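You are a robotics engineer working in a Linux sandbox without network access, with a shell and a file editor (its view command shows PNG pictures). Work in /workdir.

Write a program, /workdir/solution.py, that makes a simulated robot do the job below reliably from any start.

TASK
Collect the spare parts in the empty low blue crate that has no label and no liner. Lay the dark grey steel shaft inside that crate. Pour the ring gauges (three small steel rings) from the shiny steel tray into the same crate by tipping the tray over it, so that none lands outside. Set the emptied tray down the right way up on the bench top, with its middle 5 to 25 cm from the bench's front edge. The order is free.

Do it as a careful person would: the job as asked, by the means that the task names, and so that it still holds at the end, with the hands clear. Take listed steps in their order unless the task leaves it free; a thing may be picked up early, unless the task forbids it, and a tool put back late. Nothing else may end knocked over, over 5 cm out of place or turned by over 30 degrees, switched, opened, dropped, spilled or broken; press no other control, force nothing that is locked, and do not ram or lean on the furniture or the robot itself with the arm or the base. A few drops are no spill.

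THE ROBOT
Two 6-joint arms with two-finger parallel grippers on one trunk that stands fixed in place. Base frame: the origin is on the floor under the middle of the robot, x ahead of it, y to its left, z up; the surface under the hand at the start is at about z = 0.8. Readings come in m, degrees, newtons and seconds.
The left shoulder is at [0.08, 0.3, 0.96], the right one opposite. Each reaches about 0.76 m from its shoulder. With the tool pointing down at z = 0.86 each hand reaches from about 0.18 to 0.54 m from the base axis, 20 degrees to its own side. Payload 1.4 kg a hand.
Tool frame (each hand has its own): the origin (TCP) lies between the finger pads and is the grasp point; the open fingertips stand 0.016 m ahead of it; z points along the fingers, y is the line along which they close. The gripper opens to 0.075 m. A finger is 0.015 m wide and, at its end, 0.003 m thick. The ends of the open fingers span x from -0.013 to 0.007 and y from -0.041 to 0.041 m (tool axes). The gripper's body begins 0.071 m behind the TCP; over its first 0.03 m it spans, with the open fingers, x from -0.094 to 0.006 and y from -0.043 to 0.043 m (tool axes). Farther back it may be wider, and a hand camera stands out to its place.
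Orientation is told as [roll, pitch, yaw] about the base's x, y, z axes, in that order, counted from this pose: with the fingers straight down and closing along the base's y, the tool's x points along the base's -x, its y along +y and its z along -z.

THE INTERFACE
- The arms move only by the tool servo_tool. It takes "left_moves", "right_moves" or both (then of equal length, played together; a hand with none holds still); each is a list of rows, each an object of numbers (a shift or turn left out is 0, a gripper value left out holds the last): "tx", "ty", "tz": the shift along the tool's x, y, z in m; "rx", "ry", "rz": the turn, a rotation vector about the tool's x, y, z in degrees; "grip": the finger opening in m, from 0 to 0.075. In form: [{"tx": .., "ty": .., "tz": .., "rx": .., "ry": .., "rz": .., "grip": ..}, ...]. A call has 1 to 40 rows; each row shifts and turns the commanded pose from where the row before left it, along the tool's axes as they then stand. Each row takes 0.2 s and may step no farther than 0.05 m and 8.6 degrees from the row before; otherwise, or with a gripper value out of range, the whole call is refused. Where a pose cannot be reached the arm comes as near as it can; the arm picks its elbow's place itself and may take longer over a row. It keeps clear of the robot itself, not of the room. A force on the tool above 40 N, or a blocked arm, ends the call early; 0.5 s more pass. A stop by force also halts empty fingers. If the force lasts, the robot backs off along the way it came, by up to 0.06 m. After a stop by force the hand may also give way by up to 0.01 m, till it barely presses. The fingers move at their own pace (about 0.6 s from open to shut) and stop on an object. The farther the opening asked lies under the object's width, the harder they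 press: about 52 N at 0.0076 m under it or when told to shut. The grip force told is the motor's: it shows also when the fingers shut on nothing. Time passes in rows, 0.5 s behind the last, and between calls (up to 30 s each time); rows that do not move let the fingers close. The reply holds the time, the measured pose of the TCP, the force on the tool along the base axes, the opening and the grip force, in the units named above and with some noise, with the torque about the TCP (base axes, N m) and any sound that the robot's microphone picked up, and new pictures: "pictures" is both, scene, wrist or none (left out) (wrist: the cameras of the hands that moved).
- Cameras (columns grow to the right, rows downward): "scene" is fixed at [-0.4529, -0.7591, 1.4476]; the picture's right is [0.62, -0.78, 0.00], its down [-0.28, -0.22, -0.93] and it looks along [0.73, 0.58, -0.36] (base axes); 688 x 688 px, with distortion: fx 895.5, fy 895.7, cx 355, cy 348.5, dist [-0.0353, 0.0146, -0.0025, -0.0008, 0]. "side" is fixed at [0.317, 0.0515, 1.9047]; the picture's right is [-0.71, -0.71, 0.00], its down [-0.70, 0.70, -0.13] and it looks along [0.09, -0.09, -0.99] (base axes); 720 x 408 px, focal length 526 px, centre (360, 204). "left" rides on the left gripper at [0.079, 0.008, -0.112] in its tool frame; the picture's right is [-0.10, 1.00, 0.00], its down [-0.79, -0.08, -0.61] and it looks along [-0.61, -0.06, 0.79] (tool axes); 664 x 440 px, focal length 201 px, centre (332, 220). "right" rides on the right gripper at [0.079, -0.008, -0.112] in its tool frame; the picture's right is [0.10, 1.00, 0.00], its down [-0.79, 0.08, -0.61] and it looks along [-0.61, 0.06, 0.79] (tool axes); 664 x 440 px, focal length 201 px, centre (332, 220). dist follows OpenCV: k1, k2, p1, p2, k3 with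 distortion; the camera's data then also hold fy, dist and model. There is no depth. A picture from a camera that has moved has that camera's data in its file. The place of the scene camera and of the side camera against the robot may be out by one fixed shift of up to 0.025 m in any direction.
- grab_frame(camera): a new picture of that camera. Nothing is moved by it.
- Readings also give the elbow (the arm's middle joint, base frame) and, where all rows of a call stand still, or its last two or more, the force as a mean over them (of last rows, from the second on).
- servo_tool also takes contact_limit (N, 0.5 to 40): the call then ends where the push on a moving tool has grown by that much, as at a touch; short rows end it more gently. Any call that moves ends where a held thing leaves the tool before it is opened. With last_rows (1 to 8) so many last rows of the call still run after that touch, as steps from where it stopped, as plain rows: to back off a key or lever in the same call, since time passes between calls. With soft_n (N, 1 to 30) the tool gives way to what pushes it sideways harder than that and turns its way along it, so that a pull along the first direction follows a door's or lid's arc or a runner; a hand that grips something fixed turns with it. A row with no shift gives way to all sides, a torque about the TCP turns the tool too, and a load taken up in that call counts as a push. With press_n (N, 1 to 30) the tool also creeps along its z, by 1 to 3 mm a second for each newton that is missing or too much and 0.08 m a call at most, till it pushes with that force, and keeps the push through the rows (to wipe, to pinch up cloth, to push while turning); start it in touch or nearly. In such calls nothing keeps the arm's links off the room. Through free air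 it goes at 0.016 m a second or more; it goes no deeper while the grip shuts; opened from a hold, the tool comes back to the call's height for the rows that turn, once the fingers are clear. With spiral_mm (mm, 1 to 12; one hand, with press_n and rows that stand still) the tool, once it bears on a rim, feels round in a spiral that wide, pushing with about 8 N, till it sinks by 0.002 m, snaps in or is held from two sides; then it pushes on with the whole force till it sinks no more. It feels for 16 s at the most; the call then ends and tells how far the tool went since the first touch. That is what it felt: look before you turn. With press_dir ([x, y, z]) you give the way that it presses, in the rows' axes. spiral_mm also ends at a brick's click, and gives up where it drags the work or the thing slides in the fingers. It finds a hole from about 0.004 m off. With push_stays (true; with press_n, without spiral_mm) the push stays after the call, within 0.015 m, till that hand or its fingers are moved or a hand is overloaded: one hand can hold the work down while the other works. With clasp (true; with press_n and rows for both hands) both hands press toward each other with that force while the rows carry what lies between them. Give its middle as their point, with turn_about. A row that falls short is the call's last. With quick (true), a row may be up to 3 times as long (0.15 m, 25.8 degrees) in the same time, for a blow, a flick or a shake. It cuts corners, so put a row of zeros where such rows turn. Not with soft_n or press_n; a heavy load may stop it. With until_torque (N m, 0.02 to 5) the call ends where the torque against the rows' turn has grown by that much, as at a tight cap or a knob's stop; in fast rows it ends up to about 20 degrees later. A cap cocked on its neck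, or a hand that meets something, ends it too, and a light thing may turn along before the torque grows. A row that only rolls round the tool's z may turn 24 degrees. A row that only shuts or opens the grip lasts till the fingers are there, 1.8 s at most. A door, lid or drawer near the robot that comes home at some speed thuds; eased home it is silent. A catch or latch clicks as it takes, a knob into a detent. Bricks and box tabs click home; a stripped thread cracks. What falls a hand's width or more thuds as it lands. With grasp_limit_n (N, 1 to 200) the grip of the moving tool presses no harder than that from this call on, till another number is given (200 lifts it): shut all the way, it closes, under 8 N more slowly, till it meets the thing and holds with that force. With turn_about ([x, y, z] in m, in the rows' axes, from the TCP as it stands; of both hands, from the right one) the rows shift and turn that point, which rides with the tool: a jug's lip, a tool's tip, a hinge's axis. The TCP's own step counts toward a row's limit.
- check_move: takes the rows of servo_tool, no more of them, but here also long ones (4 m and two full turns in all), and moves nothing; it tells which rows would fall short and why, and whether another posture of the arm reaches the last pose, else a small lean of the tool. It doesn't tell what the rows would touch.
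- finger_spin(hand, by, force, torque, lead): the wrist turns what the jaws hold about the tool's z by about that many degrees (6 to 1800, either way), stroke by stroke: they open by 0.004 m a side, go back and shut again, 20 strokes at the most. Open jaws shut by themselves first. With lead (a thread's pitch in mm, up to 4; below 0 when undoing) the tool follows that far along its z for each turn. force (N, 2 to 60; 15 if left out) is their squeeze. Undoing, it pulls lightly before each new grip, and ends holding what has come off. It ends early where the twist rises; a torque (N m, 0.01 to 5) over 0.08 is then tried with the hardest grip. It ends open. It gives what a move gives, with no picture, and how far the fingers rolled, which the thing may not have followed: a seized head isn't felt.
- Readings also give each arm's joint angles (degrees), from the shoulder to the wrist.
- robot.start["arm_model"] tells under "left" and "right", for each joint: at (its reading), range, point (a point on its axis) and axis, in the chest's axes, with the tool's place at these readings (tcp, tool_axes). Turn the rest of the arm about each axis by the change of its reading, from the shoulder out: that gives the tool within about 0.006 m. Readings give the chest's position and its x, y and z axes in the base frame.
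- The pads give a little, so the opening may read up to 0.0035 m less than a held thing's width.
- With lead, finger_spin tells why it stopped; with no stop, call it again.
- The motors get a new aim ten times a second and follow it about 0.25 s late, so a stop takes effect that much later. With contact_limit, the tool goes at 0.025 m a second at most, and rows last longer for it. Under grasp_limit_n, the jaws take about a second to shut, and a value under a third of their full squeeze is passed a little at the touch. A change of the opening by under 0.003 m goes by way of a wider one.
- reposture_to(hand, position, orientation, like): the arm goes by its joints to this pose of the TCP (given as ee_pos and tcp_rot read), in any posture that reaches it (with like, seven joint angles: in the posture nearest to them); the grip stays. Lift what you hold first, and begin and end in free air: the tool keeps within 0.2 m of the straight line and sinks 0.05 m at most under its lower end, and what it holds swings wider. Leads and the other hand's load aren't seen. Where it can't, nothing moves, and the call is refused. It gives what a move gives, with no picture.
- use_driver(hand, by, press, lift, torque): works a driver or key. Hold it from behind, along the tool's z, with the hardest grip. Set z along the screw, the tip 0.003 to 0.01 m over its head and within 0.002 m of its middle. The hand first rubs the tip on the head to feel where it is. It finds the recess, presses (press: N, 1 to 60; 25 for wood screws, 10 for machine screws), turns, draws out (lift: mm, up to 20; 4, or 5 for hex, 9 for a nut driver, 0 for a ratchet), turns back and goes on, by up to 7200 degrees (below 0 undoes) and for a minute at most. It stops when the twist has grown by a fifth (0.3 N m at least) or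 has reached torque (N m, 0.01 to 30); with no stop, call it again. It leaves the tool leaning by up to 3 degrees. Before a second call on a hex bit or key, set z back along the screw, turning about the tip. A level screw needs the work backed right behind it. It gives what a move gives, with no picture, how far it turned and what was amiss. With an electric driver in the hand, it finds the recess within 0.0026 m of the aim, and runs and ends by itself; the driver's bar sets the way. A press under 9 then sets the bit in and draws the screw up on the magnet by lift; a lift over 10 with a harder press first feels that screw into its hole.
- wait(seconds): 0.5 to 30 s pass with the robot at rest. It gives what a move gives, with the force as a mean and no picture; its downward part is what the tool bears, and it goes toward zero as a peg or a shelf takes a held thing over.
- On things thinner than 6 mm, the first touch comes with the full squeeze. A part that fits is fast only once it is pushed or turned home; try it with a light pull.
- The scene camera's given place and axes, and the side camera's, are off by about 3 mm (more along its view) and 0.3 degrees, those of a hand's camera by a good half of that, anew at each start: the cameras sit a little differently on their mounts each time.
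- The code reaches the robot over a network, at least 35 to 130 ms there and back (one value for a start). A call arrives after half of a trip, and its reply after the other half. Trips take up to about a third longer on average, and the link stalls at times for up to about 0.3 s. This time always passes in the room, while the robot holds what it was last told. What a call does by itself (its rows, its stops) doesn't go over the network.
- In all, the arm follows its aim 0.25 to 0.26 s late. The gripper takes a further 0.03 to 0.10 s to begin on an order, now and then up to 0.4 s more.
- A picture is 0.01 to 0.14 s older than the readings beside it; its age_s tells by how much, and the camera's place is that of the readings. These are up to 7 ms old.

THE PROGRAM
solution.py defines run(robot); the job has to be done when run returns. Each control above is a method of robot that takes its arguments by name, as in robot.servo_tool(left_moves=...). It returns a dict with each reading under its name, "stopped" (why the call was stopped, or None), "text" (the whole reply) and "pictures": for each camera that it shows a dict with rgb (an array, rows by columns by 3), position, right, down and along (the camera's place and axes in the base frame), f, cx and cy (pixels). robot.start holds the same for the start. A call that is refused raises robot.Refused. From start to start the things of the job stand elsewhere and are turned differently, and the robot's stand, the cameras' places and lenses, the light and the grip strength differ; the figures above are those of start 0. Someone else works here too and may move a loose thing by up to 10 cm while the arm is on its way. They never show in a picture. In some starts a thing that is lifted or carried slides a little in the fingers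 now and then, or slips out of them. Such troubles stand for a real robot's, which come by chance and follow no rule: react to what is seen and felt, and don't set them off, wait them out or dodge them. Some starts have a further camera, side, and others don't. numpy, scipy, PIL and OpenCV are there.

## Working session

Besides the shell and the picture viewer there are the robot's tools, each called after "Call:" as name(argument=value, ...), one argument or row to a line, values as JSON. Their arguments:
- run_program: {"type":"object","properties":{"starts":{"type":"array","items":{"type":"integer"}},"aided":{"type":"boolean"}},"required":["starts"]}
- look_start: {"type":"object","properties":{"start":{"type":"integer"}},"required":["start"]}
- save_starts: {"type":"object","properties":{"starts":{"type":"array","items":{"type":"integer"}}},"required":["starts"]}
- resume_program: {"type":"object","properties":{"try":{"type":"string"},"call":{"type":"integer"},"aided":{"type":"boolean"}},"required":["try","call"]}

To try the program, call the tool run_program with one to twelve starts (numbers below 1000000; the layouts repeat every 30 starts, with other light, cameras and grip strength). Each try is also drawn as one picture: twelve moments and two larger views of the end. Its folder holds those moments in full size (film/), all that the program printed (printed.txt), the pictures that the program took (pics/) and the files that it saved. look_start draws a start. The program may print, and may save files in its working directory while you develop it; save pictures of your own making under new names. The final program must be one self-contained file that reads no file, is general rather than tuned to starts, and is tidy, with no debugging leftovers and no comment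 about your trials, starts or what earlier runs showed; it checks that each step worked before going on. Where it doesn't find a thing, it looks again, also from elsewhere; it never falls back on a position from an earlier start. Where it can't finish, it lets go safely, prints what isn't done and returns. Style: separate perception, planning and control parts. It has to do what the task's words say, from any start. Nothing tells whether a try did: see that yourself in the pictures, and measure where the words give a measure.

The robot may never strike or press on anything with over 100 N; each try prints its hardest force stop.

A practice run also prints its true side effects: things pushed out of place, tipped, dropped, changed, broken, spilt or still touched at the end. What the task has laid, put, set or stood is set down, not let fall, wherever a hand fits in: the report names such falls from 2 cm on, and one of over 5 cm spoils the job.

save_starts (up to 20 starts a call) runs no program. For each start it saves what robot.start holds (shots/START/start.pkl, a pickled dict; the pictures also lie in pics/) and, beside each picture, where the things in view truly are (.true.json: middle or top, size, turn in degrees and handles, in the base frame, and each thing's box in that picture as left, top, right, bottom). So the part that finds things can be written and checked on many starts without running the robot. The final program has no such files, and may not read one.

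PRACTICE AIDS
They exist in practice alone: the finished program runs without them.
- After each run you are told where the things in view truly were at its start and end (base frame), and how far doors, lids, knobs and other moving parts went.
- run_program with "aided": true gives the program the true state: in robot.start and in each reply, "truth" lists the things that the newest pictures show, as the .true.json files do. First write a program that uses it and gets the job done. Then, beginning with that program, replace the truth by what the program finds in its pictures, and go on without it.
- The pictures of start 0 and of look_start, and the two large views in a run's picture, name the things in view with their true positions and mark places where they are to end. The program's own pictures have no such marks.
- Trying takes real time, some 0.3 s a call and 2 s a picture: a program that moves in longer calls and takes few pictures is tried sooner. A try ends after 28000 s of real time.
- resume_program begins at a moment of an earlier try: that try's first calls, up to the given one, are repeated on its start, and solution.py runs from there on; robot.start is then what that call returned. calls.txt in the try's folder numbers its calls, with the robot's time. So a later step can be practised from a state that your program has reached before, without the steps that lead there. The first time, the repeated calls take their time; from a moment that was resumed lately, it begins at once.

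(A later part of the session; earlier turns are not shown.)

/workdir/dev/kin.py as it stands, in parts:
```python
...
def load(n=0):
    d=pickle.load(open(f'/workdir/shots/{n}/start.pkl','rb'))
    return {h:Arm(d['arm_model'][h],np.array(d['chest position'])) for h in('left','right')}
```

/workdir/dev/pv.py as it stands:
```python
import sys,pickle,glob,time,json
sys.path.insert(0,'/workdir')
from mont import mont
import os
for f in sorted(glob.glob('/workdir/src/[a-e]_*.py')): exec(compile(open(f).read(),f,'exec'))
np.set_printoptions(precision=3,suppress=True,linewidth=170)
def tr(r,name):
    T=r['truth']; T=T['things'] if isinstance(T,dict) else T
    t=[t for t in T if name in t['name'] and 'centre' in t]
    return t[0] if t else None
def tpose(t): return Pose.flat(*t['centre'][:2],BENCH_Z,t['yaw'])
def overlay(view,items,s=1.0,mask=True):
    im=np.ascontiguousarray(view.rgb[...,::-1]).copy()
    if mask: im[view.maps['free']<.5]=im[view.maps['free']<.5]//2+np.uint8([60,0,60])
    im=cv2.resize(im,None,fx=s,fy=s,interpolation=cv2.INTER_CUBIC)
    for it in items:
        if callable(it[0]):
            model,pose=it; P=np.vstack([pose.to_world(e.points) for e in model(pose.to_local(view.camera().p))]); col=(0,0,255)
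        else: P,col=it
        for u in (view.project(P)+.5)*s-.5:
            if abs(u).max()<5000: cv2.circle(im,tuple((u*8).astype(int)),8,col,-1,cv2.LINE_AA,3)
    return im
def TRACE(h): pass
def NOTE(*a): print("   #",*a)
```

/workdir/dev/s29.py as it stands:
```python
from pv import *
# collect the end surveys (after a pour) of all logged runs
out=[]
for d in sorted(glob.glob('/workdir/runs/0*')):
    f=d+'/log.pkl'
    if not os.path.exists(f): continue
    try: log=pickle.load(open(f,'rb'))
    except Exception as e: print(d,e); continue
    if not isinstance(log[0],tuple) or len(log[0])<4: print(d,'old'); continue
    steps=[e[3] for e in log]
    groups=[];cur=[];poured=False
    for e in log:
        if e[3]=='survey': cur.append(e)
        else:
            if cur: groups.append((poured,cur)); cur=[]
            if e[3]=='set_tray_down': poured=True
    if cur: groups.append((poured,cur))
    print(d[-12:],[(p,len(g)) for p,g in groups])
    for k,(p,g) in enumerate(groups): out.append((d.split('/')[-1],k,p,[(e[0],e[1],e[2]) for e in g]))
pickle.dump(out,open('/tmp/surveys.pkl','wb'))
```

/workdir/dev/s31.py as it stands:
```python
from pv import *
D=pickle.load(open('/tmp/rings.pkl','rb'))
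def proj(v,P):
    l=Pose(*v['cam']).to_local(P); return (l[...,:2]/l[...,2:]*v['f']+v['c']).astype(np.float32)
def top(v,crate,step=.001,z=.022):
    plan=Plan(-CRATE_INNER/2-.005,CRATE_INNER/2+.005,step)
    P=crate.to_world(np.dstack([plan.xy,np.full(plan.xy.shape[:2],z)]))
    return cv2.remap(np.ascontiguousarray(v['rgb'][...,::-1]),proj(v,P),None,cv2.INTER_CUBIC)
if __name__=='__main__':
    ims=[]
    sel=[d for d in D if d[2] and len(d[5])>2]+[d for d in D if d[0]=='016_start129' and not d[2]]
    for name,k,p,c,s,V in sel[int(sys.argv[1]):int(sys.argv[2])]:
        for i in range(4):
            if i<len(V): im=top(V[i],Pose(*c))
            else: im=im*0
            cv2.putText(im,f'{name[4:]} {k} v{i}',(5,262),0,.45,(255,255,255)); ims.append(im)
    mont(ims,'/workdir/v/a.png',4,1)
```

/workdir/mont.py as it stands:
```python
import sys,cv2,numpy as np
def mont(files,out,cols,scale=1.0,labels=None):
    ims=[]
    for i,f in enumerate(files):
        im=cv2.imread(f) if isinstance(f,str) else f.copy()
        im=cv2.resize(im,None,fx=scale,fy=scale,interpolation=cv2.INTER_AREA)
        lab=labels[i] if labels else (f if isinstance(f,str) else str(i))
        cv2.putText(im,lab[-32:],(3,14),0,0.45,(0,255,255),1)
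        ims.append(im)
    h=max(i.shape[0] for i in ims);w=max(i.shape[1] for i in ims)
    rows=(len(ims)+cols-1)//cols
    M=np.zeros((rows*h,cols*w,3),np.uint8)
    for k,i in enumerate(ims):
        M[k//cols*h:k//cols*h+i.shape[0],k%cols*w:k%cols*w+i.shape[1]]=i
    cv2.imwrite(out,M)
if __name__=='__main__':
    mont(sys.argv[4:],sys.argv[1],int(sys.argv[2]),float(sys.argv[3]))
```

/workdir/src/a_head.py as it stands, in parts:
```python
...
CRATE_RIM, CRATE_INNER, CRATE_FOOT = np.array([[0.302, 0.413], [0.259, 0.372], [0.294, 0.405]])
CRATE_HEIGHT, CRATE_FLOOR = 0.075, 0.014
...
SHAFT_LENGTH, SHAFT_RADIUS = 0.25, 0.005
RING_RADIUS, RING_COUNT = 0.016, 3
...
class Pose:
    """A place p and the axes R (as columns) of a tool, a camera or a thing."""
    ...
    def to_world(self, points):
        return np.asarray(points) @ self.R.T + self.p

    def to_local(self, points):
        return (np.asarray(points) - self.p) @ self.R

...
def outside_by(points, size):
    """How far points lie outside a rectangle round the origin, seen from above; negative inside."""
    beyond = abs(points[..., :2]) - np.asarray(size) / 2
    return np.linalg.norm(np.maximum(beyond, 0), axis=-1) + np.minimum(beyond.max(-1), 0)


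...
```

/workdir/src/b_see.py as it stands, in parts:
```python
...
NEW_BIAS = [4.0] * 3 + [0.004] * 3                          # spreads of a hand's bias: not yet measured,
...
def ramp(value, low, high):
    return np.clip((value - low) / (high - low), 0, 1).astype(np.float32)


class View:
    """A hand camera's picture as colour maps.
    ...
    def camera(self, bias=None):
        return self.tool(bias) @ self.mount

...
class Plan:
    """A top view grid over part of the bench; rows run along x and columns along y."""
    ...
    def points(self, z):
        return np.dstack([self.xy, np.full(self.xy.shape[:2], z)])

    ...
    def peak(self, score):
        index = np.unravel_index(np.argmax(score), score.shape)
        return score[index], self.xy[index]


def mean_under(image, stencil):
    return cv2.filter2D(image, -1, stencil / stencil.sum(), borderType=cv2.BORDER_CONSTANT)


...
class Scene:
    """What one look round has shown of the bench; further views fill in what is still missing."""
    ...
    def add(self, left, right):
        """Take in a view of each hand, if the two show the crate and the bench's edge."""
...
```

Call:
run_program(
  starts=[150,153,155,159,163,164,167,168],
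)

```text
start 150: the program ran to its end; ended at 156 s after 84 calls; force stops 0; side effects: none; picture: runs/017_start150/film.png
truly, at the start (base frame, m): dark steel shaft middle [0.445, 0.324, 0.805], turned -1.0 degrees; empty low crate top [0.475, 0.05, 0.814], turned 0.0 degrees; steel wash tray middle [0.47, -0.27, 0.822], turned 0.0 degrees; empty low crate middle [0.475, 0.05, 0.837], turned 0.0 degrees; 12 mm GO ring gauge middle [0.378, -0.27, 0.809], turned -90.0 degrees; 6 mm GO ring gauge middle [0.47, -0.27, 0.809], turned -90.0 degrees; 5 mm GO ring gauge middle [0.424, -0.27, 0.809], turned -90.0 degrees; front of the inspection bench top [0.465, -0.5, 0.8], turned -90.0 degrees; 8 mm GO ring gauge middle [0.635, -0.235, 0.805], turned -103.0 degrees; left bench drawer middle [0.493, 0.23, 0.652], slid to 0.0 (shut 0.0, open 0.34); steel shaft middle [0.655, 0.352, 0.819], turned -90.0 degrees; steel shaft middle [0.665, 0.35, 0.819], turned -90.0 degrees; 10 mm GO ring gauge middle [0.635, -0.155, 0.805], turned -78.0 degrees; steel shaft middle [0.675, 0.352, 0.819], turned -90.0 degrees; steel shaft middle [0.686, 0.35, 0.819], turned -90.0 degrees; dial plunger middle [0.675, -0.43, 0.874], slid to -0.0 (shut 0.0, open 0.008)
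truly, at the end (base frame, m): dark steel shaft middle [0.41, 0.063, 0.819], turned -91.0 degrees; empty low crate top [0.475, 0.05, 0.814], turned 0.0 degrees; steel wash tray middle [0.455, -0.377, 0.822], turned -75.0 degrees; empty low crate middle [0.475, 0.05, 0.837], turned 0.0 degrees; 12 mm GO ring gauge middle [0.479, 0.094, 0.819], turned -119.0 degrees; 6 mm GO ring gauge middle [0.461, 0.121, 0.819], turned -59.0 degrees; 5 mm GO ring gauge middle [0.44, 0.148, 0.819], turned -94.0 degrees; front of the inspection bench top [0.465, -0.5, 0.8], turned -90.0 degrees; 8 mm GO ring gauge middle [0.635, -0.235, 0.805], turned -103.0 degrees; 10 mm GO ring gauge middle [0.635, -0.155, 0.805], turned -78.0 degrees; steel shaft middle [0.655, 0.352, 0.819], turned -90.0 degrees; left bench drawer middle [0.493, 0.23, 0.652], slid to 0.0 (shut 0.0, open 0.34); steel shaft middle [0.665, 0.35, 0.819], turned -90.0 degrees; dial arm middle [0.688, -0.434, 0.925], turned to -0.0 degrees (shut 0.0, open 100.0); steel shaft middle [0.675, 0.352, 0.819], turned -90.0 degrees
truly, parts that move: left bench drawer slides from 0 (shut) to 340 (open) mm: 0 at the start, 0 to 0 on the way, 0 at the end; dial plunger slides from 0 (shut) to 8 (open) mm: -0 at the start, -0 to -0 on the way, -0 at the end; dial arm turns from 0 (shut) to 100 (open) degrees: -0 at the start, -0 to -0 on the way, -0 at the end; lid of the gauge case turns from 0 (shut) to 105 (open) degrees: -0 at the start, -0 to -0 on the way, -0 at the end
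The job is done.

start 153: the program ran to its end; ended at 149 s after 79 calls; force stops 0; side effects: none; picture: runs/017_start153/film.png
truly, at the start (base frame, m): dark steel shaft middle [0.431, 0.399, 0.805], turned -138.0 degrees; empty low crate top [0.475, 0.05, 0.814], turned 0.0 degrees; steel wash tray middle [0.47, -0.27, 0.822], turned 0.0 degrees; empty low crate middle [0.475, 0.05, 0.837], turned 0.0 degrees; 12 mm GO ring gauge middle [0.378, -0.27, 0.809], turned -90.0 degrees; 6 mm GO ring gauge middle [0.47, -0.27, 0.809], turned -90.0 degrees; 5 mm GO ring gauge middle [0.424, -0.27, 0.809], turned -90.0 degrees; front of the inspection bench top [0.465, -0.5, 0.8], turned -90.0 degrees; 8 mm GO ring gauge middle [0.635, -0.235, 0.805], turned -103.0 degrees; left bench drawer middle [0.493, 0.23, 0.652], slid to 0.0 (shut 0.0, open 0.34); 10 mm GO ring gauge middle [0.635, -0.155, 0.805], turned -78.0 degrees; dial needle middle [0.664, -0.43, 0.931], turned to -0.1 degrees (shut 0.0, open 576.0); steel shaft middle [0.696, 0.348, 0.819], turned -90.0 degrees; steel shaft middle [0.706, 0.351, 0.819], turned -90.0 degrees; dial arm middle [0.688, -0.434, 0.925], turned to -0.0 degrees (shut 0.0, open 100.0); steel shaft middle [0.716, 0.351, 0.819], turned -90.0 degrees
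truly, at the end (base frame, m): dark steel shaft middle [0.406, 0.037, 0.819], turned 92.0 degrees; empty low crate top [0.475, 0.05, 0.814], turned 0.0 degrees; steel wash tray middle [0.458, -0.382, 0.822], turned -76.0 degrees; empty low crate middle [0.475, 0.05, 0.837], turned 0.0 degrees; 12 mm GO ring gauge middle [0.504, -0.121, 0.83], turned 94.0 degrees; 6 mm GO ring gauge middle [0.457, 0.033, 0.819], turned -58.0 degrees; 5 mm GO ring gauge middle [0.434, 0.052, 0.824], turned -30.0 degrees; front of the inspection bench top [0.465, -0.5, 0.8], turned -90.0 degrees; 8 mm GO ring gauge middle [0.636, -0.235, 0.805], turned -103.0 degrees; 10 mm GO ring gauge middle [0.635, -0.155, 0.805], turned -78.0 degrees; left bench drawer middle [0.493, 0.23, 0.652], slid to 0.0 (shut 0.0, open 0.34)
truly, parts that move: left bench drawer slides from 0 (shut) to 340 (open) mm: 0 at the start, 0 to 0 on the way, 0 at the end; dial needle turns from 0 (shut) to 576 (open) degrees: -0.1 at the start, -0.1 to -0.1 on the way, -0.1 at the end; dial arm turns from 0 (shut) to 100 (open) degrees: -0 at the start, -0 to -0 on the way, -0 at the end; lid of the gauge case turns from 0 (shut) to 105 (open) degrees: -0 at the start, -0 to -0 on the way, -0 at the end; dial plunger slides from 0 (shut) to 8 (open) mm: -0 at the start, -0 to -0 on the way, -0 at the end; sliding jaw of the caliper slides from 0 (shut) to 130 (open) mm: 20 at the start, 20 to 20 on the way, 20 at the end
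The job is done.

start 155: the program ran to its end; ended at 156 s after 82 calls; force stops 0; side effects: none; picture: runs/017_start155/film.png
truly, at the start (base frame, m): dark steel shaft middle [0.425, 0.272, 0.805], turned -15.0 degrees; empty low crate top [0.475, -0.05, 0.814], turned 0.0 degrees; steel wash tray middle [0.47, -0.37, 0.822], turned 0.0 degrees; empty low crate middle [0.475, -0.05, 0.837], turned 0.0 degrees; 12 mm GO ring gauge middle [0.378, -0.37, 0.809], turned -90.0 degrees; 6 mm GO ring gauge middle [0.47, -0.37, 0.809], turned -90.0 degrees; 5 mm GO ring gauge middle [0.424, -0.37, 0.809], turned -90.0 degrees; front of the inspection bench top [0.465, -0.6, 0.8], turned -90.0 degrees; 8 mm GO ring gauge middle [0.635, -0.335, 0.805], turned -103.0 degrees; 10 mm GO ring gauge middle [0.635, -0.255, 0.805], turned -78.0 degrees; left bench drawer middle [0.493, 0.13, 0.652], slid to 0.0 (shut 0.0, open 0.34); steel shaft middle [0.706, 0.251, 0.819], turned -90.0 degrees; steel shaft middle [0.716, 0.251, 0.819], turned -90.0 degrees; steel shaft middle [0.726, 0.251, 0.819], turned -90.0 degrees; steel shaft middle [0.737, 0.249, 0.819], turned -90.0 degrees; dial needle middle [0.664, -0.53, 0.931], turned to -0.1 degrees (shut 0.0, open 576.0)
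truly, at the end (base frame, m): dark steel shaft middle [0.433, -0.031, 0.819], turned 81.0 degrees; empty low crate top [0.475, -0.05, 0.814], turned 0.0 degrees; steel wash tray middle [0.454, -0.481, 0.822], turned -75.0 degrees; empty low crate middle [0.475, -0.05, 0.837], turned 0.0 degrees; 12 mm GO ring gauge middle [0.452, -0.014, 0.824], turned -50.0 degrees; 6 mm GO ring gauge middle [0.426, 0.053, 0.819], turned 162.0 degrees; 5 mm GO ring gauge middle [0.484, -0.016, 0.819], turned -116.0 degrees; front of the inspection bench top [0.465, -0.6, 0.8], turned -90.0 degrees; 10 mm GO ring gauge middle [0.635, -0.255, 0.805], turned -78.0 degrees; 8 mm GO ring gauge middle [0.636, -0.335, 0.805], turned -104.0 degrees; left bench drawer middle [0.493, 0.13, 0.652], slid to 0.0 (shut 0.0, open 0.34)
truly, parts that move: left bench drawer slides from 0 (shut) to 340 (open) mm: 0 at the start, 0 to 0 on the way, 0 at the end; dial needle turns from 0 (shut) to 576 (open) degrees: -0.1 at the start, -0.1 to -0.1 on the way, -0.1 at the end; dial plunger slides from 0 (shut) to 8 (open) mm: -0 at the start, -0 to -0 on the way, -0 at the end; dial arm turns from 0 (shut) to 100 (open) degrees: -0 at the start, -0 to -0 on the way, -0 at the end; lid of the gauge case turns from 0 (shut) to 105 (open) degrees: -0 at the start, -0 to -0 on the way, -0 at the end; sliding jaw of the caliper slides from 0 (shut) to 130 (open) mm: 20 at the start, 20 to 20 on the way, 20 at the end
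The job is done.

start 159: the program ran to its end; ended at 145 s after 80 calls; force stops 0; side effects: none; picture: runs/017_start159/film.png
truly, at the start (base frame, m): dark steel shaft middle [0.371, 0.24, 0.805], turned 178.0 degrees; empty low crate top [0.425, -0.05, 0.814], turned 0.0 degrees; steel wash tray middle [0.42, -0.37, 0.822], turned 0.0 degrees; empty low crate middle [0.425, -0.05, 0.837], turned 0.0 degrees; 12 mm GO ring gauge middle [0.328, -0.37, 0.809], turned -90.0 degrees; 6 mm GO ring gauge middle [0.42, -0.37, 0.809], turned -90.0 degrees; 5 mm GO ring gauge middle [0.374, -0.37, 0.809], turned -90.0 degrees; front of the inspection bench top [0.415, -0.6, 0.8], turned -90.0 degrees; 8 mm GO ring gauge middle [0.585, -0.335, 0.805], turned -103.0 degrees; 10 mm GO ring gauge middle [0.585, -0.255, 0.805], turned -78.0 degrees; steel shaft middle [0.676, 0.251, 0.819], turned -90.0 degrees; left bench drawer middle [0.443, 0.13, 0.652], slid to 0.0 (shut 0.0, open 0.34); steel shaft middle [0.687, 0.249, 0.819], turned -90.0 degrees; dial needle middle [0.614, -0.53, 0.931], turned to -0.1 degrees (shut 0.0, open 576.0); dial plunger middle [0.625, -0.53, 0.874], slid to -0.0 (shut 0.0, open 0.008); lid of the gauge case middle [0.729, -0.3, 0.824], turned to -0.0 degrees (shut 0.0, open 105.0)
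truly, at the end (base frame, m): dark steel shaft middle [0.336, -0.021, 0.819], turned 90.0 degrees; empty low crate top [0.425, -0.05, 0.814], turned 0.0 degrees; steel wash tray middle [0.392, -0.471, 0.822], turned -75.0 degrees; empty low crate middle [0.425, -0.05, 0.837], turned 0.0 degrees; 12 mm GO ring gauge middle [0.423, -0.067, 0.819], turned -68.0 degrees; 6 mm GO ring gauge middle [0.392, -0.022, 0.819], turned -132.0 degrees; 5 mm GO ring gauge middle [0.386, 0.011, 0.819], turned -21.0 degrees; front of the inspection bench top [0.415, -0.6, 0.8], turned -90.0 degrees; 10 mm GO ring gauge middle [0.585, -0.255, 0.805], turned -78.0 degrees; 8 mm GO ring gauge middle [0.585, -0.335, 0.805], turned -103.0 degrees; left bench drawer middle [0.443, 0.13, 0.652], slid to 0.0 (shut 0.0, open 0.34); steel shaft middle [0.676, 0.251, 0.819], turned -90.0 degrees; steel shaft middle [0.687, 0.249, 0.819], turned -90.0 degrees
truly, parts that move: left bench drawer slides from 0 (shut) to 340 (open) mm: 0 at the start, 0 to 0 on the way, 0 at the end; dial needle turns from 0 (shut) to 576 (open) degrees: -0.1 at the start, -0.1 to -0.1 on the way, -0.1 at the end; dial plunger slides from 0 (shut) to 8 (open) mm: -0 at the start, -0 to -0 on the way, -0 at the end; lid of the gauge case turns from 0 (shut) to 105 (open) degrees: -0 at the start, -0 to -0 on the way, -0 at the end; dial arm turns from 0 (shut) to 100 (open) degrees: -0 at the start, -0 to -0 on the way, -0 at the end
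The job is done.

start 163: the program ran to its end; ended at 154 s after 79 calls; force stops 0; side effects: none; picture: runs/017_start163/film.png
truly, at the start (base frame, m): dark steel shaft middle [0.351, 0.292, 0.805], turned -101.0 degrees; empty low crate top [0.425, -0.05, 0.814], turned 0.0 degrees; steel wash tray middle [0.42, -0.37, 0.822], turned 0.0 degrees; empty low crate middle [0.425, -0.05, 0.837], turned 0.0 degrees; 12 mm GO ring gauge middle [0.328, -0.37, 0.809], turned -90.0 degrees; 6 mm GO ring gauge middle [0.42, -0.37, 0.809], turned -90.0 degrees; 5 mm GO ring gauge middle [0.374, -0.37, 0.809], turned -90.0 degrees; front of the inspection bench top [0.415, -0.6, 0.8], turned -90.0 degrees; 8 mm GO ring gauge middle [0.585, -0.335, 0.805], turned -103.0 degrees; 10 mm GO ring gauge middle [0.585, -0.255, 0.805], turned -78.0 degrees; steel shaft middle [0.636, 0.25, 0.819], turned -90.0 degrees; steel shaft middle [0.646, 0.248, 0.819], turned -90.0 degrees; steel shaft middle [0.656, 0.251, 0.819], turned -90.0 degrees; steel shaft middle [0.666, 0.251, 0.819], turned -90.0 degrees; steel shaft middle [0.676, 0.251, 0.819], turned -90.0 degrees; left bench drawer middle [0.443, 0.13, 0.652], slid to 0.0 (shut 0.0, open 0.34)
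truly, at the end (base frame, m): dark steel shaft middle [0.356, -0.027, 0.819], turned 89.0 degrees; empty low crate top [0.425, -0.05, 0.814], turned 0.0 degrees; steel wash tray middle [0.404, -0.485, 0.822], turned -75.0 degrees; empty low crate middle [0.425, -0.05, 0.837], turned 0.0 degrees; 12 mm GO ring gauge middle [0.383, -0.092, 0.819], turned 171.0 degrees; 6 mm GO ring gauge middle [0.445, 0.003, 0.819], turned -6.0 degrees; 5 mm GO ring gauge middle [0.369, -0.005, 0.825], turned -106.0 degrees; front of the inspection bench top [0.415, -0.6, 0.8], turned -90.0 degrees; 10 mm GO ring gauge middle [0.585, -0.255, 0.805], turned -78.0 degrees; 8 mm GO ring gauge middle [0.587, -0.335, 0.805], turned -104.0 degrees; steel shaft middle [0.636, 0.25, 0.819], turned -90.0 degrees; steel shaft middle [0.646, 0.248, 0.819], turned -90.0 degrees; steel shaft middle [0.656, 0.251, 0.819], turned -90.0 degrees; steel shaft middle [0.666, 0.251, 0.819], turned -90.0 degrees; left bench drawer middle [0.443, 0.13, 0.652], slid to 0.0 (shut 0.0, open 0.34); steel shaft middle [0.676, 0.251, 0.819], turned -90.0 degrees
truly, parts that move: left bench drawer slides from 0 (shut) to 340 (open) mm: 0 at the start, 0 to 0 on the way, 0 at the end; dial needle turns from 0 (shut) to 576 (open) degrees: -0.1 at the start, -0.1 to -0.1 on the way, -0.1 at the end; dial plunger slides from 0 (shut) to 8 (open) mm: -0 at the start, -0 to -0 on the way, -0 at the end; dial arm turns from 0 (shut) to 100 (open) degrees: -0 at the start, -0 to -0 on the way, -0 at the end; lid of the gauge case turns from 0 (shut) to 105 (open) degrees: -0 at the start, -0 to -0 on the way, -0 at the end
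The job is done.

start 164: the program ran to its end; ended at 208 s after 104 calls; force stops 0; side effects: none; picture: runs/017_start164/film.png
truly, at the start (base frame, m): dark steel shaft middle [0.418, 0.187, 0.805], turned -4.0 degrees; empty low crate top [0.475, -0.05, 0.814], turned 0.0 degrees; steel wash tray middle [0.47, -0.37, 0.822], turned 0.0 degrees; empty low crate middle [0.475, -0.05, 0.837], turned 0.0 degrees; 12 mm GO ring gauge middle [0.378, -0.37, 0.809], turned -90.0 degrees; 6 mm GO ring gauge middle [0.47, -0.37, 0.809], turned -90.0 degrees; 5 mm GO ring gauge middle [0.424, -0.37, 0.809], turned -90.0 degrees; front of the inspection bench top [0.465, -0.6, 0.8], turned -90.0 degrees; 8 mm GO ring gauge middle [0.635, -0.335, 0.805], turned -103.0 degrees; 10 mm GO ring gauge middle [0.635, -0.255, 0.805], turned -78.0 degrees; steel shaft middle [0.686, 0.25, 0.819], turned -90.0 degrees; left bench drawer middle [0.493, 0.13, 0.652], slid to 0.0 (shut 0.0, open 0.34); steel shaft middle [0.696, 0.248, 0.819], turned -90.0 degrees; steel shaft middle [0.706, 0.251, 0.819], turned -90.0 degrees; steel shaft middle [0.716, 0.251, 0.819], turned -90.0 degrees; steel shaft middle [0.726, 0.251, 0.819], turned -90.0 degrees
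truly, at the end (base frame, m): dark steel shaft middle [0.432, -0.029, 0.819], turned -91.0 degrees; empty low crate top [0.475, -0.05, 0.814], turned 0.0 degrees; steel wash tray middle [0.459, -0.479, 0.822], turned -75.0 degrees; empty low crate middle [0.475, -0.05, 0.837], turned 0.0 degrees; 12 mm GO ring gauge middle [0.454, -0.021, 0.819], turned -44.0 degrees; 6 mm GO ring gauge middle [0.412, 0.007, 0.819], turned -117.0 degrees; 5 mm GO ring gauge middle [0.595, -0.066, 0.829], turned 115.0 degrees; front of the inspection bench top [0.465, -0.6, 0.8], turned -90.0 degrees; 8 mm GO ring gauge middle [0.639, -0.335, 0.805], turned -105.0 degrees; 10 mm GO ring gauge middle [0.635, -0.255, 0.805], turned -78.0 degrees; dial arm middle [0.688, -0.534, 0.925], turned to -0.0 degrees (shut 0.0, open 100.0)
truly, parts that move: left bench drawer slides from 0 (shut) to 340 (open) mm: 0 at the start, 0 to 0 on the way, 0 at the end; dial needle turns from 0 (shut) to 576 (open) degrees: -0.1 at the start, -0.1 to -0.1 on the way, -0.1 at the end; dial plunger slides from 0 (shut) to 8 (open) mm: -0 at the start, -0 to -0 on the way, -0 at the end; dial arm turns from 0 (shut) to 100 (open) degrees: -0 at the start, -0 to -0 on the way, -0 at the end; lid of the gauge case turns from 0 (shut) to 105 (open) degrees: -0 at the start, -0 to -0 on the way, -0 at the end; sliding jaw of the caliper slides from 0 (shut) to 130 (open) mm: 20 at the start, 20 to 20 on the way, 20 at the end
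Setback: the right hand has lost what it held.
Not done: only 2 of the 3 poured rings can be made out in the crate.

start 167: the program ran to its end; ended at 144 s after 79 calls; force stops 0; side effects: none; picture: runs/017_start167/film.png
truly, at the start (base frame, m): dark steel shaft middle [0.404, 0.307, 0.805], turned 105.0 degrees; empty low crate top [0.475, -0.05, 0.814], turned 0.0 degrees; steel wash tray middle [0.47, -0.37, 0.822], turned 0.0 degrees; empty low crate middle [0.475, -0.05, 0.837], turned 0.0 degrees; 12 mm GO ring gauge middle [0.378, -0.37, 0.809], turned -90.0 degrees; 6 mm GO ring gauge middle [0.47, -0.37, 0.809], turned -90.0 degrees; 5 mm GO ring gauge middle [0.424, -0.37, 0.809], turned -90.0 degrees; front of the inspection bench top [0.465, -0.6, 0.8], turned -90.0 degrees; 8 mm GO ring gauge middle [0.635, -0.335, 0.805], turned -103.0 degrees; 10 mm GO ring gauge middle [0.635, -0.255, 0.805], turned -78.0 degrees; left bench drawer middle [0.493, 0.13, 0.652], slid to 0.0 (shut 0.0, open 0.34); magnifying glass middle [0.48, 0.18, 0.628], turned -80.0 degrees; steel shaft middle [0.706, 0.251, 0.819], turned -90.0 degrees; steel shaft middle [0.716, 0.251, 0.819], turned -90.0 degrees; steel shaft middle [0.726, 0.251, 0.819], turned -90.0 degrees; steel shaft middle [0.737, 0.249, 0.819], turned -90.0 degrees
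truly, at the end (base frame, m): dark steel shaft middle [0.425, -0.019, 0.819], turned 90.0 degrees; empty low crate top [0.475, -0.05, 0.814], turned 0.0 degrees; steel wash tray middle [0.454, -0.489, 0.822], turned -76.0 degrees; empty low crate middle [0.475, -0.05, 0.837], turned 0.0 degrees; 12 mm GO ring gauge middle [0.483, -0.013, 0.819], turned -127.0 degrees; 6 mm GO ring gauge middle [0.448, 0.049, 0.819], turned -135.0 degrees; 5 mm GO ring gauge middle [0.468, 0.014, 0.819], turned 20.0 degrees; front of the inspection bench top [0.465, -0.6, 0.8], turned -90.0 degrees; 10 mm GO ring gauge middle [0.635, -0.255, 0.805], turned -78.0 degrees; 8 mm GO ring gauge middle [0.636, -0.335, 0.805], turned -103.0 degrees; left bench drawer middle [0.493, 0.13, 0.652], slid to 0.0 (shut 0.0, open 0.34)
truly, parts that move: left bench drawer slides from 0 (shut) to 340 (open) mm: 0 at the start, 0 to 0 on the way, 0 at the end; dial needle turns from 0 (shut) to 576 (open) degrees: -0.1 at the start, -0.1 to -0.1 on the way, -0.1 at the end; dial plunger slides from 0 (shut) to 8 (open) mm: -0 at the start, -0 to -0 on the way, -0 at the end; dial arm turns from 0 (shut) to 100 (open) degrees: -0 at the start, -0 to -0 on the way, -0 at the end; lid of the gauge case turns from 0 (shut) to 105 (open) degrees: -0 at the start, -0 to -0 on the way, -0 at the end; sliding jaw of the caliper slides from 0 (shut) to 130 (open) mm: 20 at the start, 20 to 20 on the way, 20 at the end
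The job is done.

start 168: the program ran to its end; ended at 147 s after 82 calls; force stops 0; side effects: none; picture: runs/017_start168/film.png
truly, at the start (base frame, m): dark steel shaft middle [0.425, 0.393, 0.805], turned -24.0 degrees; empty low crate top [0.425, 0.05, 0.814], turned 0.0 degrees; steel wash tray middle [0.42, -0.27, 0.822], turned 0.0 degrees; empty low crate middle [0.425, 0.05, 0.837], turned 0.0 degrees; 12 mm GO ring gauge middle [0.328, -0.27, 0.809], turned -90.0 degrees; 6 mm GO ring gauge middle [0.42, -0.27, 0.809], turned -90.0 degrees; 5 mm GO ring gauge middle [0.374, -0.27, 0.809], turned -90.0 degrees; front of the inspection bench top [0.415, -0.5, 0.8], turned -90.0 degrees; 8 mm GO ring gauge middle [0.585, -0.235, 0.805], turned -103.0 degrees; left bench drawer middle [0.443, 0.23, 0.652], slid to 0.0 (shut 0.0, open 0.34); dial needle middle [0.614, -0.43, 0.931], turned to -0.1 degrees (shut 0.0, open 576.0); dial plunger middle [0.625, -0.43, 0.874], slid to -0.0 (shut 0.0, open 0.008); steel shaft middle [0.656, 0.351, 0.819], turned -90.0 degrees; dial arm middle [0.638, -0.434, 0.925], turned to -0.0 degrees (shut 0.0, open 100.0); steel shaft middle [0.666, 0.351, 0.819], turned -90.0 degrees; steel shaft middle [0.676, 0.351, 0.819], turned -90.0 degrees
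truly, at the end (base frame, m): dark steel shaft middle [0.371, 0.048, 0.819], turned -90.0 degrees; empty low crate top [0.425, 0.05, 0.814], turned 0.0 degrees; steel wash tray middle [0.402, -0.378, 0.822], turned -76.0 degrees; empty low crate middle [0.425, 0.05, 0.837], turned 0.0 degrees; 12 mm GO ring gauge middle [0.42, 0.105, 0.819], turned -36.0 degrees; 6 mm GO ring gauge middle [0.456, 0.085, 0.819], turned -144.0 degrees; 5 mm GO ring gauge middle [0.396, 0.134, 0.819], turned -9.0 degrees; front of the inspection bench top [0.415, -0.5, 0.8], turned -90.0 degrees; 8 mm GO ring gauge middle [0.585, -0.235, 0.805], turned -103.0 degrees; 10 mm GO ring gauge middle [0.585, -0.155, 0.805], turned -78.0 degrees; dial needle middle [0.614, -0.43, 0.931], turned to -0.1 degrees (shut 0.0, open 576.0); dial arm middle [0.638, -0.434, 0.925], turned to -0.0 degrees (shut 0.0, open 100.0); dial plunger middle [0.625, -0.43, 0.874], slid to -0.0 (shut 0.0, open 0.008); left bench drawer middle [0.443, 0.23, 0.652], slid to 0.0 (shut 0.0, open 0.34); steel shaft middle [0.656, 0.351, 0.819], turned -90.0 degrees; steel shaft middle [0.666, 0.351, 0.819], turned -90.0 degrees
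truly, parts that move: left bench drawer slides from 0 (shut) to 340 (open) mm: 0 at the start, 0 to 0 on the way, 0 at the end; dial needle turns from 0 (shut) to 576 (open) degrees: -0.1 at the start, -0.1 to -0.1 on the way, -0.1 at the end; dial plunger slides from 0 (shut) to 8 (open) mm: -0 at the start, -0 to -0 on the way, -0 at the end; dial arm turns from 0 (shut) to 100 (open) degrees: -0 at the start, -0 to -0 on the way, -0 at the end; lid of the gauge case turns from 0 (shut) to 105 (open) degrees: -0 at the start, -0 to -0 on the way, -0 at the end
The job is done.
```

```bash
cd /workdir; grep -h "^# \(scene\|crate \[\|crate None\|crate NOT\|SETBACK\|miss\)" runs/017_*/trace.txt | cut -c1-150 | awk '{print}' | grep -v miss | cut -c1-125 | head -70; grep -n -B8 -A3 "SETBACK" runs/017_start164/trace.txt | cut -c1-200
```

```text
# scene crate [0.472 0.052 0.8  ]/-0.1 tray [ 0.467 -0.267  0.8  ]/0.2 shaft [0.398 0.327 0.805]/-1.1 rings 0 True bias [arra
# crate [0.473 0.051 0.8  ]/-0.4
# scene crate [0.471 0.054 0.8  ]/-0.1 tray [ 0.467 -0.266  0.8  ]/0.2 shaft [0.41  0.065 0.819]/-90.8 rings 0 True bias [arr
# crate [0.468 0.053 0.8  ]/-0.3
# scene crate [0.471 0.052 0.8  ]/-0.2 tray [ 0.449 -0.374  0.8  ]/-75.8 shaft [0.409 0.062 0.819]/-90.8 rings 3 False bias [
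# scene crate [0.47  0.049 0.8  ]/0.3 tray [ 0.467 -0.27   0.8  ]/0.6 shaft [0.427 0.396 0.805]/42.4 rings 0 True bias [array
# crate [0.471 0.048 0.8  ]/0.1
# scene crate [0.47  0.049 0.8  ]/0.4 tray [ 0.467 -0.27   0.8  ]/0.8 shaft [0.42  0.033 0.819]/-88.6 rings 0 True bias [arra
# crate [0.471 0.048 0.8  ]/0.2
# scene crate [0.469 0.049 0.8  ]/0.4 tray [ 0.457 -0.382  0.8  ]/-75.2 shaft [0.403 0.032 0.819]/-87.9 rings 3 False bias [a
# scene crate [ 0.47  -0.047  0.8  ]/0.2 tray [ 0.466 -0.366  0.8  ]/0.6 shaft [0.423 0.272 0.805]/-15.1 rings 0 True bias [a
# crate [ 0.469 -0.05   0.8  ]/0.2
# scene crate [ 0.467 -0.045  0.8  ]/0.5 tray [ 0.467 -0.364  0.8  ]/1.2 shaft [ 0.431 -0.03   0.819]/81.1 rings 0 True bias 
# crate NOT confirmed [-1.2  2.6 -1.4] [1. 1. 2.]
# crate [ 0.467 -0.045  0.8  ]/0.5
# scene crate [ 0.468 -0.044  0.8  ]/0.6 tray [ 0.453 -0.474  0.8  ]/-74.8 shaft [ 0.428 -0.029  0.819]/81.5 rings 3 False bi
# scene crate [ 0.423 -0.048  0.8  ]/0.2 tray [ 0.427 -0.368  0.8  ]/0.4 shaft [0.373 0.241 0.805]/-1.5 rings 0 True bias [ar
# crate [ 0.425 -0.047  0.8  ]/-0.0
# scene crate [ 0.424 -0.047  0.8  ]/0.2 tray [ 0.42  -0.367  0.8  ]/0.4 shaft [ 0.362 -0.019  0.819]/-89.8 rings 0 True bias
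# crate [ 0.423 -0.047  0.8  ]/0.0
# scene crate [ 0.424 -0.048  0.8  ]/0.3 tray [ 0.394 -0.469  0.8  ]/-74.3 shaft [ 0.336 -0.022  0.819]/-89.6 rings 3 False b
# scene crate [ 0.427 -0.047  0.8  ]/-0.3 tray [ 0.418 -0.365  0.8  ]/-0.1 shaft [0.356 0.294 0.805]/78.1 rings 0 True bias [
# crate NOT confirmed [ 1.4 -0.8  0.6] [ 0.  2. -1.]
# crate [ 0.428 -0.052  0.8  ]/-0.0
# scene crate [ 0.427 -0.046  0.8  ]/-0.4 tray [ 0.418 -0.365  0.8  ]/-0.2 shaft [ 0.369 -0.025  0.819]/-90.7 rings 0 True bi
# crate [ 0.426 -0.047  0.8  ]/-0.5
# scene crate [ 0.424 -0.046  0.8  ]/-0.9 tray [ 0.393 -0.478  0.8  ]/-76.5 shaft [ 0.356 -0.023  0.819]/-91.5 rings 3 False 
# scene crate [ 0.473 -0.05   0.8  ]/-0.1 tray [ 0.466 -0.368  0.8  ]/-0.1 shaft [0.417 0.186 0.805]/-3.2 rings 0 True bias [
# crate [ 0.474 -0.052  0.8  ]/-0.2
# scene crate [ 0.472 -0.049  0.8  ]/0.0 tray [ 0.466 -0.368  0.8  ]/0.1 shaft [ 0.442 -0.033  0.819]/-91.3 rings 0 True bias
# SETBACK in take_tray the right hand has lost what it held
# scene crate [ 0.471 -0.05   0.8  ]/-0.2 tray [ 0.465 -0.374  0.8  ]/-0.9 shaft [ 0.441 -0.034  0.819]/-91.5 rings 0 True bi
# crate [ 0.472 -0.049  0.8  ]/0.0
# scene crate [ 0.471 -0.051  0.8  ]/-0.2 tray [ 0.453 -0.478  0.8  ]/-75.4 shaft [ 0.431 -0.033  0.819]/-91.2 rings 2 False 
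# scene crate [ 0.47  -0.051  0.8  ]/0.7 tray [ 0.453 -0.478  0.8  ]/-75.4 shaft [ 0.431 -0.033  0.819]/-91.2 rings 2 False b
# scene crate [ 0.471 -0.047  0.8  ]/-0.3 tray [ 0.453 -0.478  0.8  ]/-75.4 shaft [ 0.431 -0.033  0.819]/-91.2 rings 2 False 
# scene crate [ 0.473 -0.05   0.8  ]/-0.3 tray [ 0.466 -0.368  0.8  ]/0.1 shaft [0.407 0.307 0.805]/-75.8 rings 0 True bias [
# crate NOT confirmed [ 1.6  1.6 -0.2] [ 0.  0. -0.]
# crate [ 0.473 -0.054  0.8  ]/-0.0
# scene crate [ 0.472 -0.05   0.8  ]/-0.5 tray [ 0.465 -0.368  0.8  ]/0.0 shaft [ 0.434 -0.022  0.819]/-90.4 rings 0 True bia
# crate [ 0.471 -0.049  0.8  ]/-0.5
# scene crate [ 0.47 -0.05  0.8 ]/-0.7 tray [ 0.443 -0.487  0.8  ]/-77.0 shaft [ 0.424 -0.022  0.819]/-90.8 rings 3 False bia
# scene crate [0.42 0.05 0.8 ]/-0.3 tray [ 0.415 -0.269  0.8  ]/-0.1 shaft [0.429 0.398 0.805]/-24.4 rings 0 True bias [array
# crate [0.42  0.049 0.8  ]/-0.8
# scene crate [0.42 0.05 0.8 ]/-1.1 tray [ 0.412 -0.271  0.8  ]/-0.6 shaft [0.368 0.046 0.819]/-91.1 rings 0 True bias [array
# crate [0.417 0.053 0.8  ]/-1.7
# scene crate [0.418 0.048 0.8  ]/-1.2 tray [ 0.391 -0.386  0.8  ]/-77.5 shaft [0.366 0.045 0.819]/-91.1 rings 3 False bias [
50-# tray [ 0.465 -0.371  0.8  ]/0.2
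51-t=77.9 r p=[ 0.433 -0.437  0.846] z=[-0.21 -0.   -0.98] lag=[-1 -3  4] F=[-10.2, 2.5, -1.1] op=0.0402 q=[-18, 56, 57, 79, 92, -15]  
52-t=79.2 r p=[ 0.436 -0.436  0.827] z=[-0.21 -0.   -0.98] lag=[ 1 -4  7] F=[-0.2, -1.3, 1.6] op=0.0402 q=[-17, 57, 58, 76, 92, -14]  
53-t=80.0 r p=[ 0.434 -0.432  0.823] z=[-0.21 -0.   -0.98] lag=[ 0 -2  5] F=[2.0, -0.8, 1.5] op=0.0402 q=[-17, 57, 59, 76, 92, -14]  
54-t=81.8 r p=[ 0.434 -0.432  0.823] z=[-0.21  0.   -0.98] lag=[ 0 -2  5] F=[1.7, -0.4, 2.6] op=0.0027 q=[-17, 57, 59, 76, 92, -14]  
55-t=84.0 r p=[ 0.438 -0.435  0.836] z=[-0.21 -0.01 -0.98] lag=[  3  -3 -15] F=[-5.2, 1.9, -5.2] op=0.0028 q=[-17, 58, 55, 79, 92, -14]  
56-# miss loaded 21
57-t=85.5 r p=[ 0.434 -0.433  0.89 ] z=[-0.13  0.   -0.99] lag=[ 5 -3 -2] F=[6.8, -2.4, 0.5] op=0.0 q=[-18, 49, 58, 81, 90, -15]  
58:# SETBACK in take_tray the right hand has lost what it held
59-# >> recover
60-t=86.6 l p=[0.319 0.221 1.051] z=[ 0.26  0.   -0.96] lag=[1 1 1] F=[2.1, -1.0, 2.0] op=0.0 q=[14, -4, 92, 76, 91, 20]  
61-# reposture
```

View /workdir/runs/017_start164/film.png

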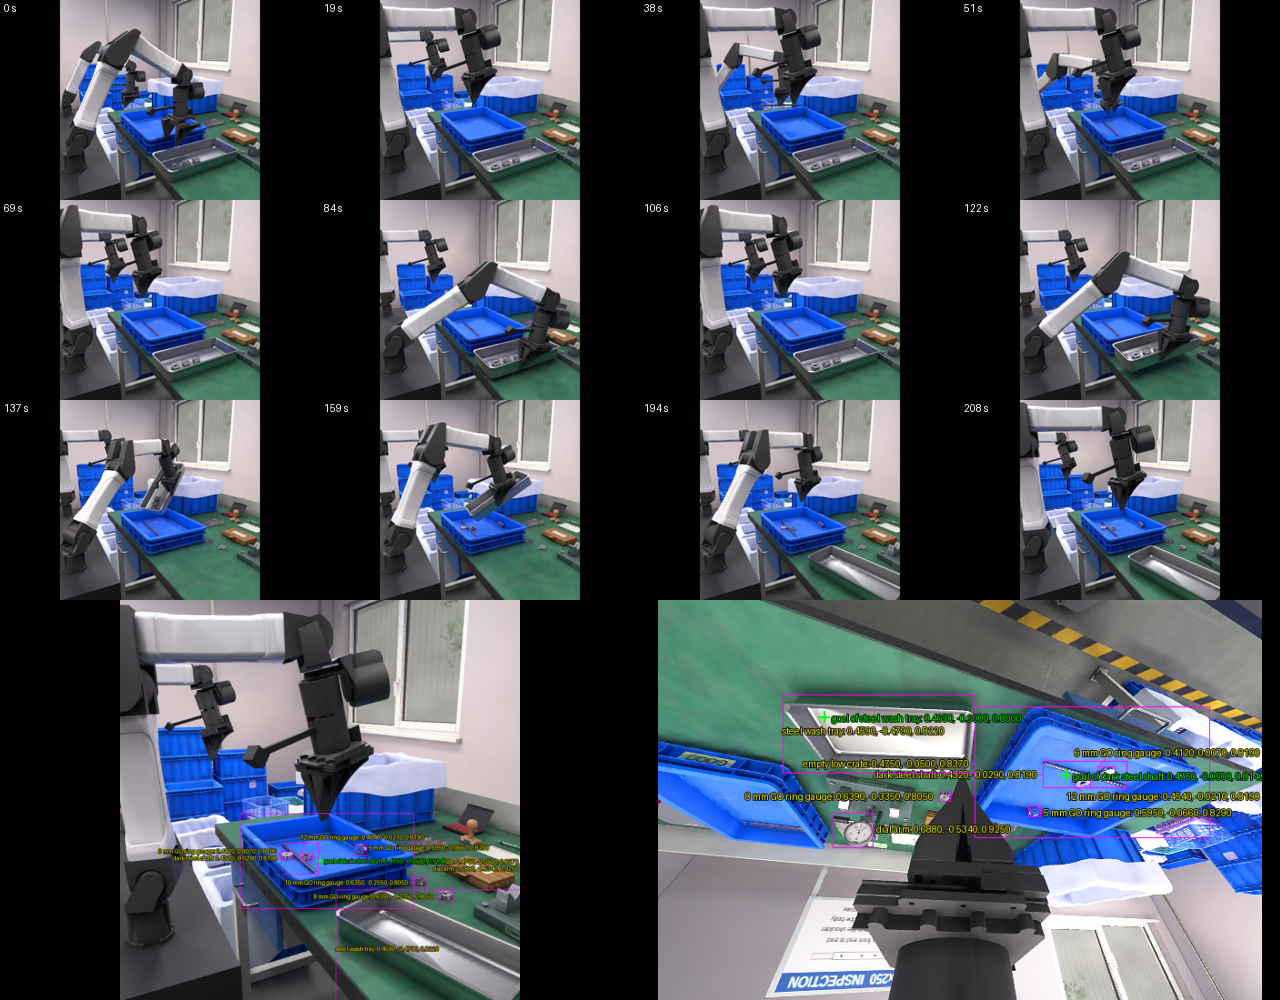

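```bash
cd /workdir; python3 - <<'E'
import json,glob
T=json.load(open(glob.glob('/workdir/shots/14/pics/*scene*.true.json')[0])); T=T['things'] if isinstance(T,dict) else T
for t in T:
    if 'bench' in t['name'] or 'goal' in t['name']: print(t)
E
cd dev; python3 s29.py >/dev/null; cat > s35.py <<'E'
from pv import *
import multiprocessing as mp
cv2.setNumThreads(1)
S=[s for s in pickle.load(open('/tmp/surveys.pkl','rb')) if s[0].startswith('017') and (s[2] or s[1]==1)]
def job(a):
    name,k,poured,g=a; sc=Scene()
    for i in range(0,len(g),2): sc.add(**{n:View(r,n,b,NEW_BIAS) for n,b,r in g[i:i+2]})
    return (name,k,poured,(sc.crate.p,sc.crate.R),sc.shaft and (sc.shaft.p,sc.shaft.R),[dict(rgb=v.rgb,free=v.maps['free'].astype(np.uint8),cam=(v.camera().p,v.camera().R),f=v.focal,c=v.centre,side=v.side) for v in sc.views])
with mp.Pool(2) as p: out=p.map(job,S,1)
pickle.dump([d for d in pickle.load(open('/tmp/rings.pkl','rb')) if not d[0].startswith('017')]+out,open('/tmp/rings.pkl','wb'))
E
python3 s35.py
cat > s36.py <<'E'
from pv import *
from s31 import proj,D
def peaks(d,mode):
    name,k,p,c,s,V=d; crate=Pose(*c); shaft=s and Pose(*s)
    plan=Plan(-CRATE_INNER/2,CRATE_INNER/2,.002); pts=crate.to_world(plan.points(CRATE_FLOOR+.008))
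    clear = True if shaft is None else outside_by(shaft.to_local(pts), (SHAFT_LENGTH + 0.02, 0.018)) > 0
    G=[]
    for v in V:
        r,g,b=cv2.split(cv2.GaussianBlur(v['rgb'].astype(np.float32),(0,0),.7)); px=proj(v,pts)
        at=lambda m: cv2.remap(m.astype(np.float32),px,None,cv2.INTER_LINEAR,borderMode=cv2.BORDER_REPLICATE)
        free=cv2.remap(v['free'].astype(np.float32),px,None,cv2.INTER_LINEAR)
        m=ramp(at((r+10)/(g+10)),.75,.95)
        if mode:
            sh=at(np.log((b if mode[0]=='b' else g)+15)); n=25; q=19
            dark=np.min([cv2.morphologyEx(sh,cv2.MORPH_BLACKHAT,l.astype(np.uint8)) for l in (np.ones((1,n)),np.ones((n,1)),np.eye(q),np.eye(q)[::-1])],0)
            m=np.maximum(m,ramp(dark,mode[1],mode[2]))
        G.append(m*free)
    ticks = np.arange(-8, 9) * plan.step
    disc = (np.hypot(*np.meshgrid(ticks, ticks)) < RING_RADIUS - 0.001).astype(np.float32)
    out=[]
    for i in range(4):
        sc,pl=plan.peak(np.max([mean_under(g*clear,disc) for g in G],0)); out.append(round(float(sc),2))
        clear=clear&(np.linalg.norm(plan.xy-pl,axis=-1)>RING_RADIUS+.005)
    return out
for mode in (None,('b',.08,.25),('b',.12,.3),('g',.08,.25),('g',.12,.3)):
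    pos=[];neg=[]
    for d in D:
        if d[0]=='016_start129' and not d[2]: continue
        n=0 if not d[2] else 2 if d[0]=='009_start92' else 3
        P=peaks(d,mode)
        if n: pos.append((P[n-1],d[0][9:]))
        neg.append((P[n],d[0][9:],n))
    print(mode,'\n weakest',sorted(pos)[:7],'\n false',sorted(neg)[::-1][:7],'\n false<3',sorted(x for x in neg if x[2]<3)[::-1][:4])
E
python3 s36.py
```

```text
{'name': 'front of the inspection bench', 'top': [0.465, -0.6, 0.8], 'size': [2.0, 0.25], 'yaw': -90.0}
{'name': 'left bench drawer', 'centre': [0.493, 0.13, 0.652], 'handles': [[0.31, 0.13, 0.67]], 'moves': 'slides', 'axis': [-1.0, 0.0, 0.0], 'now': 0.0, 'shut_open': [0.0, 0.34]}
None 
 weakest [(0.29, '125'), (0.31, '125'), (0.31, '164'), (0.37, '120'), (0.38, '95'), (0.39, '93'), (0.39, '98')] 
 false [(0.41, '99', 3), (0.41, '90', 3), (0.29, '100', 3), (0.28, '91', 3), (0.25, '94', 3), (0.2, '164', 3), (0.2, '125', 3)] 
 false<3 [(0.19, '97', 0), (0.12, '153', 0), (0.12, '135', 0), (0.11, '91', 0)]
('b', 0.08, 0.25) 
 weakest [(0.32, '125'), (0.39, '98'), (0.4, '125'), (0.41, '95'), (0.46, '125'), (0.46, '91'), (0.49, '90')] 
 false [(0.61, '99', 3), (0.45, '164', 3), (0.39, '96', 3), (0.37, '134', 3), (0.33, '93', 3), (0.33, '125', 3), (0.32, '125', 3)] 
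 false<3 [(0.28, '122', 0), (0.26, '99', 0), (0.25, '163', 0), (0.25, '155', 0)]
('b', 0.12, 0.3) 
 weakest [(0.31, '125'), (0.32, '125'), (0.39, '95'), (0.39, '98'), (0.43, '91'), (0.44, '90'), (0.45, '93')] 
 false [(0.45, '99', 3), (0.37, '96', 3), (0.36, '164', 3), (0.3, '100', 3), (0.29, '125', 3), (0.27, '91', 3), (0.26, '94', 3)] 
 false<3 [(0.2, '122', 0), (0.19, '97', 0), (0.17, '92', 2), (0.17, '163', 0)]
('g', 0.08, 0.25) 
 weakest [(0.38, '125'), (0.39, '125'), (0.49, '125'), (0.54, '95'), (0.54, '96'), (0.54, '98'), (0.59, '127')] 
 false [(0.63, '99', 3), (0.61, '164', 3), (0.59, '97', 0), (0.58, '91', 0), (0.56, '163', 0), (0.52, '97', 3), (0.48, '99', 0)] 
 false<3 [(0.59, '97', 0), (0.58, '91', 0), (0.56, '163', 0), (0.48, '99', 0)]
('g', 0.12, 0.3) 
 weakest [(0.32, '125'), (0.33, '125'), (0.39, '98'), (0.47, '125'), (0.47, '95'), (0.49, '96'), (0.57, '138')] 
 false [(0.54, '99', 3), (0.53, '164', 3), (0.45, '94', 3), (0.43, '97', 0), (0.41, '96', 3), (0.4, '163', 0), (0.39, '91', 3)] 
 false<3 [(0.43, '97', 0), (0.4, '163', 0), (0.38, '91', 0), (0.35, '99', 0)]
```

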